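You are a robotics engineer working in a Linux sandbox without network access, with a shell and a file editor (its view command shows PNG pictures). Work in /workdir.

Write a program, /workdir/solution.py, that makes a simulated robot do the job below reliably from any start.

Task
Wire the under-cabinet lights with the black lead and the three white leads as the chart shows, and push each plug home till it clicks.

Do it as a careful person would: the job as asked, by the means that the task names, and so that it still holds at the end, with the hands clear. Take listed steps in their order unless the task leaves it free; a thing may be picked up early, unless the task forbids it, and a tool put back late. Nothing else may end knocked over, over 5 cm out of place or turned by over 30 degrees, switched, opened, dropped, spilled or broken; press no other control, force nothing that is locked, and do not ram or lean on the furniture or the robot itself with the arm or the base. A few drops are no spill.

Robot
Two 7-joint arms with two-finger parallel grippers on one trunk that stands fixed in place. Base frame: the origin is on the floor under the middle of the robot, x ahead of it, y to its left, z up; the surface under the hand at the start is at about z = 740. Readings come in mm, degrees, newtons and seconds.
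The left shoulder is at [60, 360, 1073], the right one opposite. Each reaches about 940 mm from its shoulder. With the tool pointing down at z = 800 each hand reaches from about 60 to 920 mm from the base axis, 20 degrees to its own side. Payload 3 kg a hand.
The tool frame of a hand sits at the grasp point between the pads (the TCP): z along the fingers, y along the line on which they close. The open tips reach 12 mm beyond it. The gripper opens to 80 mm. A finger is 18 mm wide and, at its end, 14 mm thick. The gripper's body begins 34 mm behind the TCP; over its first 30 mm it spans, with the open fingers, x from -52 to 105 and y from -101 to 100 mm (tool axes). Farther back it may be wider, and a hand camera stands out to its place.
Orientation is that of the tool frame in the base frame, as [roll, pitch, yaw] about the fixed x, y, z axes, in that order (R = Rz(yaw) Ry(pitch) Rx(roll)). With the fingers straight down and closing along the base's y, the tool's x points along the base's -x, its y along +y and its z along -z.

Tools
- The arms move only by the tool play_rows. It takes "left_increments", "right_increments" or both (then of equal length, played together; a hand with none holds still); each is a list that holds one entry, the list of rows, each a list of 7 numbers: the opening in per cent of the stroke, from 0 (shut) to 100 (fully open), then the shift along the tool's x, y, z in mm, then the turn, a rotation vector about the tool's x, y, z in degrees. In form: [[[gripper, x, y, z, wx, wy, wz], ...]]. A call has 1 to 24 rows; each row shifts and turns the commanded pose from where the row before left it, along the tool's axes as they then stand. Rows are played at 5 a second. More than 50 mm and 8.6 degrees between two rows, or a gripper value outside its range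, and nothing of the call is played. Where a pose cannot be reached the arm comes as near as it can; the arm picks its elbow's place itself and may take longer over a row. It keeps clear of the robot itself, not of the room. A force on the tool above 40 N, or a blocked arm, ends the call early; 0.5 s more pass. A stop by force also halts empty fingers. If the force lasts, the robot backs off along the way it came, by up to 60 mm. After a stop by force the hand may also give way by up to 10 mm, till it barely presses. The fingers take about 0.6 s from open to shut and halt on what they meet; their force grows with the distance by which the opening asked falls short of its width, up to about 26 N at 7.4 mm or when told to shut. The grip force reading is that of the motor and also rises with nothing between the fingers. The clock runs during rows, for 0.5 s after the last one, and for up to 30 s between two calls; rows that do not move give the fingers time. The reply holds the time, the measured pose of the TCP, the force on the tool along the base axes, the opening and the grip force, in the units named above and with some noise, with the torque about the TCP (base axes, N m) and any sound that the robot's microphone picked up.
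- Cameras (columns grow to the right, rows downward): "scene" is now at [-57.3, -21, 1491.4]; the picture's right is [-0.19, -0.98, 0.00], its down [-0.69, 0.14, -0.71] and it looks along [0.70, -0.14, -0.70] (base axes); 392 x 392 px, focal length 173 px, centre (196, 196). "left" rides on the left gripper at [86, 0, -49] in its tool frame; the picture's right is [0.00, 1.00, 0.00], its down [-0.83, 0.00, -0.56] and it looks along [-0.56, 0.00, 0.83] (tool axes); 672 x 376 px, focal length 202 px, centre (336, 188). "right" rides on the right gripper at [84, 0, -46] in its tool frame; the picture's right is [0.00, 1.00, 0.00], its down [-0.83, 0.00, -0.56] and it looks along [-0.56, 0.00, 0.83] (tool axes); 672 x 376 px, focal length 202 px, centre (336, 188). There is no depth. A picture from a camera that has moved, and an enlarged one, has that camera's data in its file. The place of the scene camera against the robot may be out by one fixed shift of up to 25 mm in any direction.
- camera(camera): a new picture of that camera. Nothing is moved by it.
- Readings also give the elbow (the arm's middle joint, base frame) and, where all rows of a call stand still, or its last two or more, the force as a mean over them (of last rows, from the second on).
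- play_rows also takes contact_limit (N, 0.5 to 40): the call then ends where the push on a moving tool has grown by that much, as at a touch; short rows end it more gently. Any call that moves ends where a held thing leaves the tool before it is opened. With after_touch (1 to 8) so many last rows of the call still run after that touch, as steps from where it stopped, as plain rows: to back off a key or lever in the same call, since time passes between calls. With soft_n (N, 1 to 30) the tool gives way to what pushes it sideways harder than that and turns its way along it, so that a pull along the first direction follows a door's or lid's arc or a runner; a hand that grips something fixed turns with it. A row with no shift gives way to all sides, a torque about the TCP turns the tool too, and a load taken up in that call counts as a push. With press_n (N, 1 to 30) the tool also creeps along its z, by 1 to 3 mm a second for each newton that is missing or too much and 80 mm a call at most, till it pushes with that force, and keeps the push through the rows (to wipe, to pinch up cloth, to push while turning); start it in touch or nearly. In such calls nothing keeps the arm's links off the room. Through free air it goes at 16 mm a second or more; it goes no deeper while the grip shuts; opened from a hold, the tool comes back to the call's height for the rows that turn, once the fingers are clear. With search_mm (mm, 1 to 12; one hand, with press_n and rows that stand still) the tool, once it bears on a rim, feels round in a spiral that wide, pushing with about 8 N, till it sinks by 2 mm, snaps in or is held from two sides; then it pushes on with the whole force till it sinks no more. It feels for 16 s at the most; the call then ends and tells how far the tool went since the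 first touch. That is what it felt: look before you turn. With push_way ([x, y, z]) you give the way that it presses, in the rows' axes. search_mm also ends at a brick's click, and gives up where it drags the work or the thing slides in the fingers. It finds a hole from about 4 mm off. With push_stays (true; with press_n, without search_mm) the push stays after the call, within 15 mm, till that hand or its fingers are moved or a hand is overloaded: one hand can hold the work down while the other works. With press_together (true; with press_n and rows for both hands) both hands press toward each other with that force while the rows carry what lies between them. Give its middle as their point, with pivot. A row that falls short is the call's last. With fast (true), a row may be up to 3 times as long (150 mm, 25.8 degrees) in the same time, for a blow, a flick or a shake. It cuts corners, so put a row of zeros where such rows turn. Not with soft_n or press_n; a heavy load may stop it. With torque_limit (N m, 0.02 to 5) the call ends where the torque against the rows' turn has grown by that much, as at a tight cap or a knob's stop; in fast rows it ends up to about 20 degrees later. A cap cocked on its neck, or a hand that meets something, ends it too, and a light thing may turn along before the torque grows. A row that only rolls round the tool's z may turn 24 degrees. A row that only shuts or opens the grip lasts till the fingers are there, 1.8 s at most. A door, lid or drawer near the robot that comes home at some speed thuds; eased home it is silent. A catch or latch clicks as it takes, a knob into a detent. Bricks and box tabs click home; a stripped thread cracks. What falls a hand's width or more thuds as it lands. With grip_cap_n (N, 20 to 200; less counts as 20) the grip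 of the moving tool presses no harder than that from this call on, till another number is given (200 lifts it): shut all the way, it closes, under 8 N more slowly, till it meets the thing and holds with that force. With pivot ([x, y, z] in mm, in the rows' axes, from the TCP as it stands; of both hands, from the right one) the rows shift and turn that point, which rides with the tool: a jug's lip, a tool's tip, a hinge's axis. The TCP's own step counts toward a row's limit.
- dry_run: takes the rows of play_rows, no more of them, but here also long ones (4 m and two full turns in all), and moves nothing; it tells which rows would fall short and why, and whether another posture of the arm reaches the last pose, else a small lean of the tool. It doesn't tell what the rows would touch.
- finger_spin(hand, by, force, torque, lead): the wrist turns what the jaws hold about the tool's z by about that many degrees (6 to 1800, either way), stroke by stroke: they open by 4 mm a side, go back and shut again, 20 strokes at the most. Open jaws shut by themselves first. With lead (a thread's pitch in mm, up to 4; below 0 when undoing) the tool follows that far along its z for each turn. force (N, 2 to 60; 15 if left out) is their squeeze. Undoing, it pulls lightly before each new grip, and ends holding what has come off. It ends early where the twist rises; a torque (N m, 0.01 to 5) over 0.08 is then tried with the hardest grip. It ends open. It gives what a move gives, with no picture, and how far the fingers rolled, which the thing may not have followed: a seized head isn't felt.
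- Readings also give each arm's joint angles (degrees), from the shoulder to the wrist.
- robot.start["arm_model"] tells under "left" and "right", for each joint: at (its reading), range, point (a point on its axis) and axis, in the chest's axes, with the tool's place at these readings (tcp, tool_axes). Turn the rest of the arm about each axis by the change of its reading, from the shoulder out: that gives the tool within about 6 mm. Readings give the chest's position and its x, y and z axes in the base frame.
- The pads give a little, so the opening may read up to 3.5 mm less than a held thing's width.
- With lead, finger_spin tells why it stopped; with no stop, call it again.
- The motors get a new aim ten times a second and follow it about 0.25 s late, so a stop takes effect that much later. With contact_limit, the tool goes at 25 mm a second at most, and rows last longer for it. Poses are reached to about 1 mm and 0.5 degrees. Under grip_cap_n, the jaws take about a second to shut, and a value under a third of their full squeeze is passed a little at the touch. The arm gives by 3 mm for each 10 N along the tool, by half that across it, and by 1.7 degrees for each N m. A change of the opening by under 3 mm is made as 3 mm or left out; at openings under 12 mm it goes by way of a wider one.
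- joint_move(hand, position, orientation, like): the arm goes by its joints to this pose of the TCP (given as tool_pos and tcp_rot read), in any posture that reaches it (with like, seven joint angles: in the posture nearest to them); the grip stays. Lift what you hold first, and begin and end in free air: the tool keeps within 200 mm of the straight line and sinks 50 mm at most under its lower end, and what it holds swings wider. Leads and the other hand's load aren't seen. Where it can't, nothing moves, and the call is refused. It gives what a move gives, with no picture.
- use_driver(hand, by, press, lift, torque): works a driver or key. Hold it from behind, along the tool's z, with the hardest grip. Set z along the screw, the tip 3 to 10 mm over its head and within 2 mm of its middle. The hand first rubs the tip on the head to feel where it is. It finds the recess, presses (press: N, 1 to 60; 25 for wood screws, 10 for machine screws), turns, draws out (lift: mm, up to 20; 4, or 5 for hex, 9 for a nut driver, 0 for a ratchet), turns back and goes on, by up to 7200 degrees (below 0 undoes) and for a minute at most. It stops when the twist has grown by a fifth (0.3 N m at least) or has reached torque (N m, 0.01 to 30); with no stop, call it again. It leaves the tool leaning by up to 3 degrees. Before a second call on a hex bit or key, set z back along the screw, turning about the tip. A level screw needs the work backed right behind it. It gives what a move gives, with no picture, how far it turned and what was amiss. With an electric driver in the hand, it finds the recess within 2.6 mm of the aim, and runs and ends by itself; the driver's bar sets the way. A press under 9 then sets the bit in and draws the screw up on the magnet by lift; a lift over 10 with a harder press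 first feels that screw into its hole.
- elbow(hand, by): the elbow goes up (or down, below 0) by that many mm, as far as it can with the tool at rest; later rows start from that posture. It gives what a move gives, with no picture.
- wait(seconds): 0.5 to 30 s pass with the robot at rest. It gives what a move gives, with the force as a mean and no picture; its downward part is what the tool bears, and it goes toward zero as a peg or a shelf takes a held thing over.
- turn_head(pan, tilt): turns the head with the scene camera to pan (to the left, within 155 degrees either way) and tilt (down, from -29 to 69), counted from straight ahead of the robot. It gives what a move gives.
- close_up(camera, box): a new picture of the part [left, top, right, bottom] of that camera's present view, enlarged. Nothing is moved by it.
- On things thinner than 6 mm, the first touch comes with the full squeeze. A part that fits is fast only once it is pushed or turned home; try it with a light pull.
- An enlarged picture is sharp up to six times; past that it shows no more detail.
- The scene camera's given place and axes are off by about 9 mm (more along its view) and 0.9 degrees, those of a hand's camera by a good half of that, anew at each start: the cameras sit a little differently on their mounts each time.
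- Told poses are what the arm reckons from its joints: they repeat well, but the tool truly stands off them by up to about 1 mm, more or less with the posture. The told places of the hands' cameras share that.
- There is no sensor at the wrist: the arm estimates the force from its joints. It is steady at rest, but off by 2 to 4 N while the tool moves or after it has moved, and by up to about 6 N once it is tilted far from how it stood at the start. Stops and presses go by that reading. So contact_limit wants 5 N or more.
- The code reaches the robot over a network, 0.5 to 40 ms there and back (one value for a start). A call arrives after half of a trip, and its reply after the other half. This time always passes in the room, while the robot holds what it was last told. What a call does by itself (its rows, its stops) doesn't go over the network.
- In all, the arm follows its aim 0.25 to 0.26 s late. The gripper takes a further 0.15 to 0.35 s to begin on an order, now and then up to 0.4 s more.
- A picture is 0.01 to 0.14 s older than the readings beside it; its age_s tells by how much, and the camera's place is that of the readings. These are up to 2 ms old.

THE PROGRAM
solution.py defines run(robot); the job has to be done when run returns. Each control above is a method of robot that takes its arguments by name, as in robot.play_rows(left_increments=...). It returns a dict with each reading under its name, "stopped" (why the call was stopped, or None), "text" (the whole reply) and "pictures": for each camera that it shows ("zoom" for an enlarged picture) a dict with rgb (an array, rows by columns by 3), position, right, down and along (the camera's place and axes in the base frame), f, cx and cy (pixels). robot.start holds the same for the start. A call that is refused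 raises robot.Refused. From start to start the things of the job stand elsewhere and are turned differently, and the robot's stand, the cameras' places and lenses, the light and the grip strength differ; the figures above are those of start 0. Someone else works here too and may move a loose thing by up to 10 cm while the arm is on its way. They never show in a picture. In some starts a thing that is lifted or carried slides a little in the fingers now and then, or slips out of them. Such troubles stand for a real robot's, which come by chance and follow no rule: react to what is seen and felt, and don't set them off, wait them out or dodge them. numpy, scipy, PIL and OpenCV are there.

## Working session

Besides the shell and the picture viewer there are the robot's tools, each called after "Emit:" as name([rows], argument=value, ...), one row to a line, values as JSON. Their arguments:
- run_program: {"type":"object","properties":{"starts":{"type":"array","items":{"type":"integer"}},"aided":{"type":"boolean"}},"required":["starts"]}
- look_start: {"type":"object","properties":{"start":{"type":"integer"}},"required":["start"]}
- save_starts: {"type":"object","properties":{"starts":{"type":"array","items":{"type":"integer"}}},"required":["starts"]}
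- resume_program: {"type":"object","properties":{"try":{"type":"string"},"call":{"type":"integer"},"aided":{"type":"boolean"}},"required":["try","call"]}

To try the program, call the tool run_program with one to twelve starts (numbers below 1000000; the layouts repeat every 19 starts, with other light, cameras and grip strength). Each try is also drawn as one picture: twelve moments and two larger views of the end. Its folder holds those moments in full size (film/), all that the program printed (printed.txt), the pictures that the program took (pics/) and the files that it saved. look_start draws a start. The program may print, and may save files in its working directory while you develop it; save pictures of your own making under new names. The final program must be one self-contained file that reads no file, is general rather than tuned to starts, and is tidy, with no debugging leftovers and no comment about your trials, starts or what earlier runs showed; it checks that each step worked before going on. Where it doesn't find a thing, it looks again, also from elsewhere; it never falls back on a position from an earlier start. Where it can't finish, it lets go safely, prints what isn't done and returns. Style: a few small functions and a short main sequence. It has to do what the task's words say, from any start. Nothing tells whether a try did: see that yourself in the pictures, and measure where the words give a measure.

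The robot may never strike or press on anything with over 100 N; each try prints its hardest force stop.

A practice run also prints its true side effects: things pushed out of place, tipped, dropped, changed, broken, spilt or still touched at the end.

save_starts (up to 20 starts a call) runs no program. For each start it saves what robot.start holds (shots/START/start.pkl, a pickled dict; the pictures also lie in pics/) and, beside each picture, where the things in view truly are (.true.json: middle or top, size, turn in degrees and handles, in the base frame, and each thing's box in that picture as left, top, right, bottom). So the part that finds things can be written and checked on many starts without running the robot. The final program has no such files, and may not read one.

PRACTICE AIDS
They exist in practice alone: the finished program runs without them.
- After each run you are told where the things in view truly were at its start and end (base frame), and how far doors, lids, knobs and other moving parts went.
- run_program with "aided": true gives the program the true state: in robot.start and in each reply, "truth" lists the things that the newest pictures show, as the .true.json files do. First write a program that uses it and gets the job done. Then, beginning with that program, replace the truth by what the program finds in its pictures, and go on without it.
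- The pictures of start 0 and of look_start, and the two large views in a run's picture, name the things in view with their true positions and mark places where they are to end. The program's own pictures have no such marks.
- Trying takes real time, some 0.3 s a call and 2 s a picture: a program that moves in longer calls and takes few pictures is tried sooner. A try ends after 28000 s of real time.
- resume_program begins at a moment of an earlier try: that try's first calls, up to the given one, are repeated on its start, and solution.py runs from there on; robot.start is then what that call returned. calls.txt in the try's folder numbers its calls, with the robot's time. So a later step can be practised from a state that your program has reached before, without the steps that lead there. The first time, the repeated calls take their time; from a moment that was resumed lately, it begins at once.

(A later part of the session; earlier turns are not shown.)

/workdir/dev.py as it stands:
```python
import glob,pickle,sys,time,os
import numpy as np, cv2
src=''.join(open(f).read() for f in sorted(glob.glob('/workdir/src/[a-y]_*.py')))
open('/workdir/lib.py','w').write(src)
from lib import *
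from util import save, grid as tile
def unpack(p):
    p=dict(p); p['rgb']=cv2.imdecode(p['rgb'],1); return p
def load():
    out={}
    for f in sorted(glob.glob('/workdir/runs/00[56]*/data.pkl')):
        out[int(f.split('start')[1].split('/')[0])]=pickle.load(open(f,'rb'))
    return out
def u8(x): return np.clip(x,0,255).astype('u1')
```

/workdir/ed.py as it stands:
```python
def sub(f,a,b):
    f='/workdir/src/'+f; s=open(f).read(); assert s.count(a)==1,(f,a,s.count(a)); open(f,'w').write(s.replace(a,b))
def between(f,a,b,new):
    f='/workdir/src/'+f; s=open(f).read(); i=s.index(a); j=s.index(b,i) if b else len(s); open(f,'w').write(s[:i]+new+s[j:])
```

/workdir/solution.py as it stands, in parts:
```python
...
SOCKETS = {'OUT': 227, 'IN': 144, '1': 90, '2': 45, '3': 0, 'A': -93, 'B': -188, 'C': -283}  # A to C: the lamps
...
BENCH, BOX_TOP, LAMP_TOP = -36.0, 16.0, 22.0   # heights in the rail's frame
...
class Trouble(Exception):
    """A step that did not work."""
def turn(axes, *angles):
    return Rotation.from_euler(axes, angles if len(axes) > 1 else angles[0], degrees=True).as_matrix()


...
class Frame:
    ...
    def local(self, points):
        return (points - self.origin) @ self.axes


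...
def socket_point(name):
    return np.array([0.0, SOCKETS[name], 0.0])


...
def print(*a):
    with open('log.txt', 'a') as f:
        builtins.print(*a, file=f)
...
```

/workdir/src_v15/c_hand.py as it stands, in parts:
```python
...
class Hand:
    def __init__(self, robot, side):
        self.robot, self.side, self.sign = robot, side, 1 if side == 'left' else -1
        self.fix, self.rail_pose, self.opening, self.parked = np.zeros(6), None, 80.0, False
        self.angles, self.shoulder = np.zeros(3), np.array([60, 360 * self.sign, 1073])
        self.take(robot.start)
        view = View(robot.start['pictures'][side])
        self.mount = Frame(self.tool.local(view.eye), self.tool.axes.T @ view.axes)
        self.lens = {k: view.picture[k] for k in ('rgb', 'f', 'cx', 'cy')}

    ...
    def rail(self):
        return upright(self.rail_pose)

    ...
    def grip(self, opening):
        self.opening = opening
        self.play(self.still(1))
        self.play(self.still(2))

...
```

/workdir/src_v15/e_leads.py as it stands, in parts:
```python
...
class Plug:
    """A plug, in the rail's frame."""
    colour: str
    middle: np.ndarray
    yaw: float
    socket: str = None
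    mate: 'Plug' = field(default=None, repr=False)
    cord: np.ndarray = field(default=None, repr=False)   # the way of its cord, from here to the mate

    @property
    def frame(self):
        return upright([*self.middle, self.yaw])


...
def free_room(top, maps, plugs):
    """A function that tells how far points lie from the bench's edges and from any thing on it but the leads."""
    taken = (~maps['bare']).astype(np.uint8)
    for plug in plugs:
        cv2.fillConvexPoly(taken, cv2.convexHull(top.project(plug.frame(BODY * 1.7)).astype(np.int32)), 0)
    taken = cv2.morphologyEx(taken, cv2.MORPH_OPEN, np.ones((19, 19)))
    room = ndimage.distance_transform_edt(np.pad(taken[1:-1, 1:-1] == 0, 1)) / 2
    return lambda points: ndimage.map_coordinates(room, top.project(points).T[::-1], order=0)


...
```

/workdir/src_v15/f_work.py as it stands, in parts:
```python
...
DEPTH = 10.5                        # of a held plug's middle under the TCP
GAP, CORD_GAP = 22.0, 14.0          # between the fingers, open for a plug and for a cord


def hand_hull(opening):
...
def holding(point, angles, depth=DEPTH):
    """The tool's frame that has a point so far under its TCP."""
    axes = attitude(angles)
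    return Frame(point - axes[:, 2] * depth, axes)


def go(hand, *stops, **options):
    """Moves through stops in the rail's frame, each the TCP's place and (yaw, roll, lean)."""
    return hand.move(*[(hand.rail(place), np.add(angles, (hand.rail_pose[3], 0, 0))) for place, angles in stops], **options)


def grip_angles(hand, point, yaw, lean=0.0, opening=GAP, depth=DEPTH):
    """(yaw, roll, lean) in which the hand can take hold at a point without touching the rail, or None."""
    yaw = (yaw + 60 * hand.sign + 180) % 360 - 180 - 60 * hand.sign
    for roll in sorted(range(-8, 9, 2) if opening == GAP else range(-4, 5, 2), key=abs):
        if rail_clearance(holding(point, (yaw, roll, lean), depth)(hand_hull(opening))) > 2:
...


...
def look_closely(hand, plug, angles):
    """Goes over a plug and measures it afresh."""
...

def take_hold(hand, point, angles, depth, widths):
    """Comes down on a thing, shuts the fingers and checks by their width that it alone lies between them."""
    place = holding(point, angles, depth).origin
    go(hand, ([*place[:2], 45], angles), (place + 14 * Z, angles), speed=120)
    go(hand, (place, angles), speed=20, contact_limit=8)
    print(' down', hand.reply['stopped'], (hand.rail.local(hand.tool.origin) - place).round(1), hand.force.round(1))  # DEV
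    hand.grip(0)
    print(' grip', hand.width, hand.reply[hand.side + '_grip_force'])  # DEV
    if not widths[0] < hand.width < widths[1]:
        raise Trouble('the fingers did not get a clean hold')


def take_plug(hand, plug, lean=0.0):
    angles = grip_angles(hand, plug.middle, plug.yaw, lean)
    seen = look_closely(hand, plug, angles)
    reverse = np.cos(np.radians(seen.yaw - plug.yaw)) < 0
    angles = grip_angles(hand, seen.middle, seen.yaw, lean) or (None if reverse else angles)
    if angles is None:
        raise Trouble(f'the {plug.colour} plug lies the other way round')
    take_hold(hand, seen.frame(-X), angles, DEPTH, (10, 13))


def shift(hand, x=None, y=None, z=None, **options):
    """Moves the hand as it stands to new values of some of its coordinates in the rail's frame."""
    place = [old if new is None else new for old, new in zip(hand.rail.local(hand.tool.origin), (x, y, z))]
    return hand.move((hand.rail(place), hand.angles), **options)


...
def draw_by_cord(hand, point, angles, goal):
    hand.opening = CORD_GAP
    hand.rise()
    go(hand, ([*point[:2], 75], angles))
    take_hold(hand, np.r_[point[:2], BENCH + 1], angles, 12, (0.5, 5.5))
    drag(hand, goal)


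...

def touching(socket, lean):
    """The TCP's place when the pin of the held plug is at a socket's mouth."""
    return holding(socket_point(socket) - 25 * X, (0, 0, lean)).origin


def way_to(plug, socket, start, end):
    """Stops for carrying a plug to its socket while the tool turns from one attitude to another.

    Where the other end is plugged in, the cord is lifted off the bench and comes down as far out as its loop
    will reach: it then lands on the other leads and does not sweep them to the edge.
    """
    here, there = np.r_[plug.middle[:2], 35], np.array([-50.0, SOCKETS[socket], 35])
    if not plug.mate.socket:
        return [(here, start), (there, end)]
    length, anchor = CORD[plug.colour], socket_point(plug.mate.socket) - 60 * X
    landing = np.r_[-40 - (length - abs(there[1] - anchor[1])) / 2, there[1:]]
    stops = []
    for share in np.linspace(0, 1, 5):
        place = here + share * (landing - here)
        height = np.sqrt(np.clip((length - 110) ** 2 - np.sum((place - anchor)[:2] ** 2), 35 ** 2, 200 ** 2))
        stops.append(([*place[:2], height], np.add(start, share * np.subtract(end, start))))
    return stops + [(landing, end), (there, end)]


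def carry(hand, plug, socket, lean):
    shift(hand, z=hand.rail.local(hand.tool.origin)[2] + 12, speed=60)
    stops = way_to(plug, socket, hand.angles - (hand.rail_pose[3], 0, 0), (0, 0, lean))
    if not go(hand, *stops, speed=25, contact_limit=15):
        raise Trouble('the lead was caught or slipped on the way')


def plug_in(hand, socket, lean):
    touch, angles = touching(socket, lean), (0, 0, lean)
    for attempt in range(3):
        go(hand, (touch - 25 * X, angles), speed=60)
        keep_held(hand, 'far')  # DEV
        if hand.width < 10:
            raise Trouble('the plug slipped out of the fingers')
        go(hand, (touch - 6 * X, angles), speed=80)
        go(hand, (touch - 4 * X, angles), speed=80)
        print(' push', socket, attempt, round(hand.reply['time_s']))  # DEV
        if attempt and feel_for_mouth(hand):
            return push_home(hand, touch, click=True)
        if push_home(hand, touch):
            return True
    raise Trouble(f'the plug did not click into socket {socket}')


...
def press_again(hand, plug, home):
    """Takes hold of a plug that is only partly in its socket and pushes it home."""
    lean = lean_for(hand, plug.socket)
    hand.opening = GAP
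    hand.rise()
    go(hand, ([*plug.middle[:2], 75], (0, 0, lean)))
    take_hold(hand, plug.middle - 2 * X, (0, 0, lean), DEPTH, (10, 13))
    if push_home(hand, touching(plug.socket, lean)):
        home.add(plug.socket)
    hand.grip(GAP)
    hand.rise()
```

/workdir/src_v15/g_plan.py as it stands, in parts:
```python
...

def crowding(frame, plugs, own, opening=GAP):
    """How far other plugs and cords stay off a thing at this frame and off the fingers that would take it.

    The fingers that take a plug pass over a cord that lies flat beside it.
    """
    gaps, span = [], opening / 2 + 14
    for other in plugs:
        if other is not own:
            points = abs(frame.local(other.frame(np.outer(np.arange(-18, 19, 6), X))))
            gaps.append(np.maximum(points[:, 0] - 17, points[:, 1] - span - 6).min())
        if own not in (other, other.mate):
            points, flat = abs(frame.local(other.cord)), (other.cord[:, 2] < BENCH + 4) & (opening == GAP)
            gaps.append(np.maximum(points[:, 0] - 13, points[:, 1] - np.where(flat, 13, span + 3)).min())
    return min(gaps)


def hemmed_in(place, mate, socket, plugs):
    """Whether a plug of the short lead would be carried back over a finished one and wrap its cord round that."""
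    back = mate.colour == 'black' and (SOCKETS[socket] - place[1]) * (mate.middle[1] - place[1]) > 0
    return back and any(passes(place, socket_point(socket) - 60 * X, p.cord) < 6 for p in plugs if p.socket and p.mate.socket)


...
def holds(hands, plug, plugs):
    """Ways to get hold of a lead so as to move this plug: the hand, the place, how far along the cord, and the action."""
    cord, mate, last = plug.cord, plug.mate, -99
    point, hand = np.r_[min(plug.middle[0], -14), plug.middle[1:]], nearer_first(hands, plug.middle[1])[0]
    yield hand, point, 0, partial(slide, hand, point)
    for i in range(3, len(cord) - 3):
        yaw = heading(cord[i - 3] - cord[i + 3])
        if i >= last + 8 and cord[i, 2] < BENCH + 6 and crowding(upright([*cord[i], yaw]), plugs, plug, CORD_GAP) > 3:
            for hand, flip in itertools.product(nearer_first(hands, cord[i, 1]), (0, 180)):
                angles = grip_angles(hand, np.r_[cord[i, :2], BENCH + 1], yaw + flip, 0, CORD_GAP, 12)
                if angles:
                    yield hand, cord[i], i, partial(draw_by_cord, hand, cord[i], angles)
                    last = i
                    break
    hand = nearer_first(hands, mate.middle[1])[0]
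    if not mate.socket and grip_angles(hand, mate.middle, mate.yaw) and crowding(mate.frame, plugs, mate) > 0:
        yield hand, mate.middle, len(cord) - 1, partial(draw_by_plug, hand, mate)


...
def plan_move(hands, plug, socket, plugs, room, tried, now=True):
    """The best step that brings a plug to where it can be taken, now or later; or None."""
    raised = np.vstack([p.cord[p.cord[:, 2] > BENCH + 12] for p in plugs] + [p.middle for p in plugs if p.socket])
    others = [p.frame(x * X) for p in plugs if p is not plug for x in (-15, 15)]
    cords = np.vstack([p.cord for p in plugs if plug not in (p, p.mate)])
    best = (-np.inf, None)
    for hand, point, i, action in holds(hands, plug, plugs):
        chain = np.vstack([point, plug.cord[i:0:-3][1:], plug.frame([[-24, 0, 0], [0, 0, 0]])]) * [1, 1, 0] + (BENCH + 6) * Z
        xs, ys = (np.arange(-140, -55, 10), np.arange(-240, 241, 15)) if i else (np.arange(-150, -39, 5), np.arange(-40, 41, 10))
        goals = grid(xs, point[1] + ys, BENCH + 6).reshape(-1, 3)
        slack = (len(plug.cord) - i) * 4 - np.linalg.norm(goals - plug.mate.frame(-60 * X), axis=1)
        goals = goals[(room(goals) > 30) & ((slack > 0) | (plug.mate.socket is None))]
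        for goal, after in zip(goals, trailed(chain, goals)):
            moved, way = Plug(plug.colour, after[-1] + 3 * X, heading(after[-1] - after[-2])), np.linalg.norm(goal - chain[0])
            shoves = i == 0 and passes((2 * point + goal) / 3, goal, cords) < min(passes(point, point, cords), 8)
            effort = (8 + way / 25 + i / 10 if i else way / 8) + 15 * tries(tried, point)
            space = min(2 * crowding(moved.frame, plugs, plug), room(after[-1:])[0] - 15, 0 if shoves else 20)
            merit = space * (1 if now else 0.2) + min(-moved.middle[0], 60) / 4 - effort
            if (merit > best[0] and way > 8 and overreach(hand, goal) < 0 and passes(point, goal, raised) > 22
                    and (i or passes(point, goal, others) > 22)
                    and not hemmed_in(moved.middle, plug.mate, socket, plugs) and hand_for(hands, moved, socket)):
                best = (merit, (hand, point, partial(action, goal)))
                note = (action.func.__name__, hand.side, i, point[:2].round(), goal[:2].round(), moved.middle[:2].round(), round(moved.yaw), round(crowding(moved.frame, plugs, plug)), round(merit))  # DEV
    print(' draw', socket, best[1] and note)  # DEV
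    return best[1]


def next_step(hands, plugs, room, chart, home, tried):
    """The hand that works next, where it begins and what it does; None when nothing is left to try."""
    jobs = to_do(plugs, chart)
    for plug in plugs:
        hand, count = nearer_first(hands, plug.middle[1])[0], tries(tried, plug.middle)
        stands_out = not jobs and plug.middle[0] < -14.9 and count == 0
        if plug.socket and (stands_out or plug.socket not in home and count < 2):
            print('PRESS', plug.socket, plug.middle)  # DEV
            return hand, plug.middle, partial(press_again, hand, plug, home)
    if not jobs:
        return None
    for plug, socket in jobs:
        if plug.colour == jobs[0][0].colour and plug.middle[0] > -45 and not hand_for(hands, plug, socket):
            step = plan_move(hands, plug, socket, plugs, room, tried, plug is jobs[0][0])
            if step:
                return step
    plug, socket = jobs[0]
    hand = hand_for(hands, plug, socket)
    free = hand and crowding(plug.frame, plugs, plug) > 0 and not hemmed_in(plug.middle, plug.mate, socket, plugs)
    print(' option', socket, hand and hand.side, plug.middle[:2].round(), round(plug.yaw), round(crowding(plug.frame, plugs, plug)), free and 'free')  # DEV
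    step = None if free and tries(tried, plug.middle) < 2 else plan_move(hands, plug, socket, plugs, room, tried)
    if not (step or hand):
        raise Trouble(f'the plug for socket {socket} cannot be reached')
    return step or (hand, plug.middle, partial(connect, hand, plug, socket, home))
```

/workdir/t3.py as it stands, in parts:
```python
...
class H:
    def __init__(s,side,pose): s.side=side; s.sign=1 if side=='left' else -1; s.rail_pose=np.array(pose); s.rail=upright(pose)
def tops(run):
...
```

```bash
cd /workdir && for s in 78 83 86; do echo == $s; grep -B16 -A10 "^   search" runs/015_start$s/log.txt | grep -v -e survey -e join -e STOP | cut -c1-110; done; for r in 39 45 56; do echo == $r;  grep -m1 -B7 -A3 "passed its limit" runs/013_start$r/log.txt | sed -e 's/(the readings.*the m//' | cut -c1-170; done
```

```text
== 78
   eased [10.6  0.  -0. ] [-0.5 -2.8  0.7]
 option B right [ -57. -193.] -86 9 free
 near 0.89 [0.  0.5 0. ] 0 
 down stopped in row 6 (right hand): the force on the tool changed by as much as was asked; the commanded pose
 grip 10.9 41.2
 push B 0 171
   step [ 3.  -0.5  0.6] [ 0.4 -0.3  0.2] [-10.4  -1.2   4.3] None None
   step [ 5.5 -0.6  1.1] [ 0.5 -0.3  0.3] [-15.   -1.5   4.1] None None
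   eased [ 0.4 -0.4  0.1] [-0.3 -0.2  0.7]
 push B 1 180
   search stopped in row 5 (right hand): it sank and bears again, or is held from two sides; the commanded pos
   step [8.3 0.  2.3] [5.8 0.  2.3] [-5.5 -0.6  2.1] None None
   step [10.8 -0.1  2.5] [7.5 0.  2.2] [-8.6 -0.9  3.5] None None
   step [13.3 -0.2  3. ] [9.7 0.  2.5] [-10.6  -1.4   3.8] snap None
   step [15.8 -0.3  3.4] [9.8 0.  2.6] [-16.6  -1.7   4.5] None None
   eased [ 9.6 -0.1  2.4] [0.9 0.3 0.1]
 option C right [ -72. -339.] -88 132 free
== 83
 option A right [ -46. -137.] -86 10 free
 near 0.9 [-0.5 -1.   0. ] 0 
 down stopped in row 5 (right hand): the force on the tool changed by as much as was asked; the commanded pose
 grip 11.2 27.1
 push A 0 110
   step [ 3.  -0.5  0.1] [ 1.3 -0.1  0.2] [-5.2 -0.6  1.9] None None
   step [ 5.5 -0.6  0.3] [ 1.3 -0.1  0.3] [-11.5  -1.7   4. ] None None
   step [ 8.  -0.8  0.8] [ 1.5 -0.1  0.5] [-20.   -2.7   4.8] None None
   eased [ 1.3 -0.   0.2] [ 1.   0.7 -0.7]
 push A 1 120
   search stopped in row 5 (right hand): it sank and bears again, or is held from two sides; the commanded pos
   step [12.3 -0.4  4. ] [ 9.9 -0.3  4.1] [-8.4 -1.8  3. ] None None
   step [14.8 -0.6  4.4] [10.9 -0.5  4.2] [-11.2  -2.    4.4] None None
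   step [17.3 -0.8  4.9] [10.9 -0.5  4.2] [-16.2  -1.2   4.1] None None
   eased [10.8 -0.5  4. ] [2.3 0.3 0.3]
 option B right [ -75. -209.] -94 41 free
 near 0.87 [-1.  -0.5  0. ] -1 
== 86
 option 2 left [-125.  113.] 82 12 free
 near 0.89 [0.  0.5 0. ] 0 
 down None [ 1.1 -0.4  2.4] [0.2 2.5 4.9]
 grip 11.0 23.8
 push 2 0 247
   step [ 3.   0.  -0.7] [ 1.9  0.2 -0.3] [-3.6  0.4  1. ] None None
   step [ 5.5  0.1 -0.6] [ 2.1  0.2 -0.1] [-11.2   2.2   2.8] None None
   step [ 8.   0.3 -0.2] [2.2 0.1 0.1] [-21.2   4.5   5.3] None None
   step [10.5  0.9  0.4] [2.2 0.1 0.2] [-28.    4.7   6.8] None None
   step [13.   1.4  1. ] [ 2.5 -0.   0.3] [-32.    4.2   6. ] None None
   eased [2.6 0.6 1.6] [1.5 2.5 2. ]
 push 2 1 260
   search stopped in row 5 (left hand): it sank and bears again, or is held from two sides; the commanded pose
   step [10.9  1.2  1.9] [8.4 1.1 2. ] [-7.7  1.6  2. ] None None
   step [13.4  1.4  2.2] [9.5 1.1 1.9] [-14.3   3.2   4.8] None None
   step [15.9  1.7  2.7] [11.8  1.2  2.1] [-14.3   2.    4.8] snap None
   step [18.4  2.   3.3] [12.3  1.   2.1] [-22.2   4.    5.4] None None
   step [20.9  2.4  3.9] [12.4  0.8  2.1] [-29.2   4.5   7.8] None None
   eased [12.2  0.8  1.9] [-0.2 -0.1  3. ]
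== 39
DOUBT 68.9121540178279
 survey white [('3', 0.0), ('A', -0.5), ('B', -0.5), ('C', 0.0)] [0.88, 0.42]
  join white [4, 2, 104] [0, 0, 4] 245.0
 survey black [] [0.82, 0.76]
  join black [1] [0] inf
DOUBT 63.869422106241444
 draw ROLL 2 [-24.   2.] 0
  STOP left {} stopped in row 7 (left hand): the force on the tool passed its limit at 52 N ea [725. -32. 794.]
TROUBLE stopped in row 7 (left hand): the force on the tool passed its limit at 52 N easured one
Trying again: stopped in row 7 (left hand): the force on the tool passed its limit at 52 N easured one
 survey white [('3', 1.0), ('A', 0.0), ('B', -0.5), ('C', -0.5)] [0.88, 0.42]
== 45
  join white [3, 1, 1] [0, 0, 7] 138.0
 survey black [] [0.83, 0.75]
  join black [1] [0] inf
 option A right [ -69. -157.] -88 1 free
 near 0.74 [-0.5  0.5  0. ] -1 
 down None [-0.2  0.6  0.2] [ 0.6 -0.1  0.7]
 grip 11.3 38.9
  STOP right {'contact_limit': 15} stopped in row 13 (right hand): the force on the tool passed its limit at 40 N  [ 659. -140.  811.]
TROUBLE the lead was caught or slipped on the way
Trying again: the lead was caught or slipped on the way
 survey white [] [0.88, 0.87, 0.84, 0.81, 0.74, 0.72]
== 56
   step [18.   0.8  2. ] [10.4 -0.   0.6] [-20.5   2.5   3.4] None None
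   eased [10.3 -0.   0.4] [-1.  -0.4 -0.3]
 survey white [('1', -0.5), ('2', -1.0), ('3', -1.0), ('A', -1.0), ('B', -0.5), ('C', -1.0)] []
  join white [3, 5, 4] [0, 0, 0] inf
 survey black [] [0.77, 0.72]
  join black [1] [0] inf
 draw ROLL IN [-27. -12.] 0
  STOP right {} stopped in row 6 (right hand): the force on the tool passed its limit at 50 N e [721. -45. 791.]
TROUBLE stopped in row 6 (right hand): the force on the tool passed its limit at 50 N easured one
Trying again: stopped in row 6 (right hand): the force on the tool passed its limit at 50 N easured one
 survey white [('1', -1.5), ('2', -1.0), ('3', 0.5), ('A', -1.5), ('B', -1.5), ('C', -1.5)] []
```

```bash
cd /workdir && python3 - <<'E'
from ed import *
sub('e_leads.py',"    socket: str = None\n","    socket: str = None\n    beset: bool = False   # another cord lies where the fingers come down\n")
between('f_work.py','def take_hold','def shift',
'''def take_hold(hand, point, angles, depth, widths):
    """Comes down on a thing, shuts the fingers and checks by their width that it alone lies between them."""
    place = holding(point, angles, depth).origin
    go(hand, ([*place[:2], 45], angles), (place + 14 * Z, angles), speed=120)
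    go(hand, (place, angles), speed=20, contact_limit=8)
    print(' down', depth, bool(hand.reply['stopped']), (hand.rail.local(hand.tool.origin) - place).round(1), hand.force.round(1))  # DEV
    hand.grip(0)
    hand.depth = hand.tool.local(hand.rail(point))[2]
    print(' grip', hand.width, hand.reply[hand.side + '_grip_force'], round(hand.depth, 1))  # DEV
    if not widths[0] < hand.width < widths[1]:
        raise Trouble('the fingers did not get a clean hold')


def take_plug(hand, plug, lean=0.0):
    """Takes a plug by its sides, and higher up where the fingers would else catch a cord."""
    angles = grip_angles(hand, plug.middle, plug.yaw, lean)
    seen = look_closely(hand, plug, angles)
    reverse = np.cos(np.radians(seen.yaw - plug.yaw)) < 0
    angles = grip_angles(hand, seen.middle, seen.yaw, lean) or (None if reverse else angles)
    if angles is None:
        raise Trouble(f'the {plug.colour} plug lies the other way round')
    take_hold(hand, seen.frame(-X), angles, DEPTH + 2.5 * plug.beset, PLUG_WIDTHS)


''')
sub('f_work.py',"GAP, CORD_GAP = 22.0, 14.0          # between the fingers, open for a plug and for a cord\n",
"GAP, CORD_GAP = 22.0, 14.0          # between the fingers, open for a plug and for a cord\nPLUG_WIDTHS, CORD_WIDTHS = (10, 12), (0.5, 5.5)   # between the fingers, shut on one\n")
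sub('f_work.py',"angles, 12, (0.5, 5.5))","angles, 12, CORD_WIDTHS)")
sub('f_work.py',"DEPTH, (10, 13))","DEPTH, PLUG_WIDTHS)")
sub('f_work.py',"if hand.width < 10:","if hand.width < PLUG_WIDTHS[0]:")
between('f_work.py','def touching','def way_to',
'''def touching(hand, socket, lean):
    """The TCP's place when the pin of the held plug is at a socket's mouth."""
    return holding(socket_point(socket) - 25 * X, (0, 0, lean), hand.depth).origin


''')
sub('f_work.py',"touch, angles = touching(socket, lean)","touch, angles = touching(hand, socket, lean)")
sub('f_work.py',"touching(plug.socket, lean)","touching(hand, plug.socket, lean)")
sub('c_hand.py',"self.fix, self.rail_pose, self.opening, self.parked = np.zeros(6), None, 80.0, False\n",
 "self.fix, self.rail_pose, self.opening, self.parked = np.zeros(6), None, 80.0, False\n        self.depth = None   # of the held thing under the TCP\n")
between('f_work.py','def way_to','    if not plug.mate.socket',
'''def way_to(here, plug, socket, start, end):
    """Stops for carrying a plug to its socket while the tool turns from one attitude to another.

    Where the other end is plugged in, the cord is lifted off the bench and comes down as far out as its loop
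    will reach: it then lands on the other leads and does not sweep them to the edge.
    """
    there = np.array([-50.0, SOCKETS[socket], here[2]])
''')
between('f_work.py','def carry','def plug_in',
'''def carry(hand, plug, socket, lean):
    """Draws the held plug back from under what may arch over its pin and brings it before its socket."""
    angles = hand.angles - (hand.rail_pose[3], 0, 0)
    raised = hand.rail.local(hand.tool.origin) + 10 * Z
    back = raised - 15 * turn('z', angles[0]) @ X
    stops = way_to(np.r_[back[:2], 35], plug, socket, angles, (0, 0, lean))
    if not go(hand, (raised, angles), (back, angles), *stops, speed=25, contact_limit=15):
        raise Trouble('the lead was caught or slipped on the way')


''')
between('g_plan.py','def crowding','def hemmed_in',
'''def crowding(frame, plugs, own, opening=GAP, height=4):
    """How far other plugs, and cords so high over the bench, stay off the fingers that take a thing at this frame."""
    gaps, span = [], opening / 2 + 14
    for other in plugs:
        if other is not own:
            points = abs(frame.local(other.frame(np.outer(np.arange(-18, 19, 6), X))))
            gaps.append(np.maximum(points[:, 0] - 17, points[:, 1] - span - 6).min())
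        if own not in (other, other.mate):
            points = abs(frame.local(other.cord[other.cord[:, 2] > BENCH + height]))
            gaps.append(np.maximum(points[:, 0] - 13, points[:, 1] - span - 3).min(initial=np.inf))
    return min(gaps)


''')
sub('g_plan.py',"plugs, plug, CORD_GAP) > 3","plugs, plug, CORD_GAP, 0) > 3")
sub('g_plan.py',"            space = min(2 * crowding(moved.frame, plugs, plug), room(after[-1:])[0] - 15, 0 if shoves else 20)\n",
"            space = min(2 * crowding(moved.frame, plugs, plug), crowding(moved.frame, plugs, plug, height=0) + 25,\n                        room(after[-1:])[0] - 15, 0 if shoves else 20)\n")
sub('g_plan.py',"    for plug in plugs:\n        hand, count =","    for plug in plugs:\n        plug.beset = crowding(plug.frame, plugs, plug, height=0) < 0\n        hand, count =")
sub('g_plan.py',"round(crowding(plug.frame, plugs, plug)), free and 'free')","round(crowding(plug.frame, plugs, plug)), round(crowding(plug.frame, plugs, plug, height=0)), free and 'free')")
E
./build.sh && sed -n '/^def way_to/,/^def carry/p' solution.py && python3 t3.py 015_start76:0,2,5,8 015_start86:4 015_start87:0,1 015_start83:0 015_start78:0 2>&1 | grep -e == -e option -e draw | sed 's/array//g'
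```

```text
def way_to(here, plug, socket, start, end):
    """Stops for carrying a plug to its socket while the tool turns from one attitude to another.

    Where the other end is plugged in, the cord is lifted off the bench and comes down as far out as its loop
    will reach: it then lands on the other leads and does not sweep them to the edge.
    """
    there = np.array([-50.0, SOCKETS[socket], here[2]])
    if not plug.mate.socket:
        return [(here, start), (there, end)]
    length, anchor = CORD[plug.colour], socket_point(plug.mate.socket) - 60 * X
    landing = np.r_[-40 - (length - abs(there[1] - anchor[1])) / 2, there[1:]]
    stops = []
    for share in np.linspace(0, 1, 5):
        place = here + share * (landing - here)
        height = np.sqrt(np.clip((length - 110) ** 2 - np.sum((place - anchor)[:2] ** 2), 35 ** 2, 200 ** 2))
        stops.append(([*place[:2], height], np.add(start, share * np.subtract(end, start))))
    return stops + [(landing, end), (there, end)]


def carry(hand, plug, socket, lean):
== 015_start76 0 []
    if plug.colour == jobs[0][0].colour and plug.middle[0] > -45 and not hand_for(hands, plug, socket):
```

```bash
cd /workdir && python3 t3.py 015_start76:0 2>&1 | tail -8; sed -i "s/s.rail=upright(pose)/s.rail=upright(pose); s.shoulder=np.array([60,360*s.sign,1073])/" t3.py; python3 t3.py 015_start76:0,2,5,8 015_start86:4 015_start87:0,1 015_start83:0 015_start78:0 2>&1 | grep -e == -e option -e draw -e Error | sed 's/array//g'
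```

```text
       ~~~~~~~~^^^^^^^^^^^^^^
  File "/workdir/lib.py", line 697, in lean_for
    return float(np.clip(overreach(hand, socket_point(socket) - 12 * X) / 3.5, 0, 15))
                         ~~~~~~~~~^^^^^^^^^^^^^^^^^^^^^^^^^^^^^^^^^^^^^
  File "/workdir/lib.py", line 673, in overreach
    return np.linalg.norm((hand.rail(point) - hand.shoulder)[:2]) - REACH
                                              ^^^^^^^^^^^^^
AttributeError: 'H' object has no attribute 'shoulder'
== 015_start76 0 []
 draw C ('slide', 'right', 0, ([ -19., -338.]), ([ -65., -338.]), ([ -62., -338.]), -78, 24, 13)
== 015_start76 2 ['A']
 option B right [ -83. -282.] -78 6 -12 free
== 015_start76 5 ['A', 'B', 'C']
 option 2 left [-120.  123.] 102 26 -12 free
== 015_start76 8 ['2', 'A', 'B', 'C']
 option 1 left [-73. 183.] 82 21 -7 free
== 015_start86 4 ['2', 'A', 'B', 'C']
 option 1 left [-77. 223.] 74 6 -13 free
== 015_start87 0 []
 draw A ('slide', 'right', 0, ([ -38., -199.]), ([-100., -219.]), ([ -97., -219.]), -82, 30, 27)
== 015_start87 1 []
 option A right [ -97. -217.] -86 31 -13 free
== 015_start83 0 []
 draw A ('slide', 'right', 0, ([ -42., -157.]), ([ -50., -137.]), ([ -47., -137.]), -86, 15, 29)
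== 015_start78 0 []
 draw B ('slide', 'right', 0, ([ -26., -202.]), ([ -60., -202.]), ([ -57., -202.]), -84, 68, 14)
```

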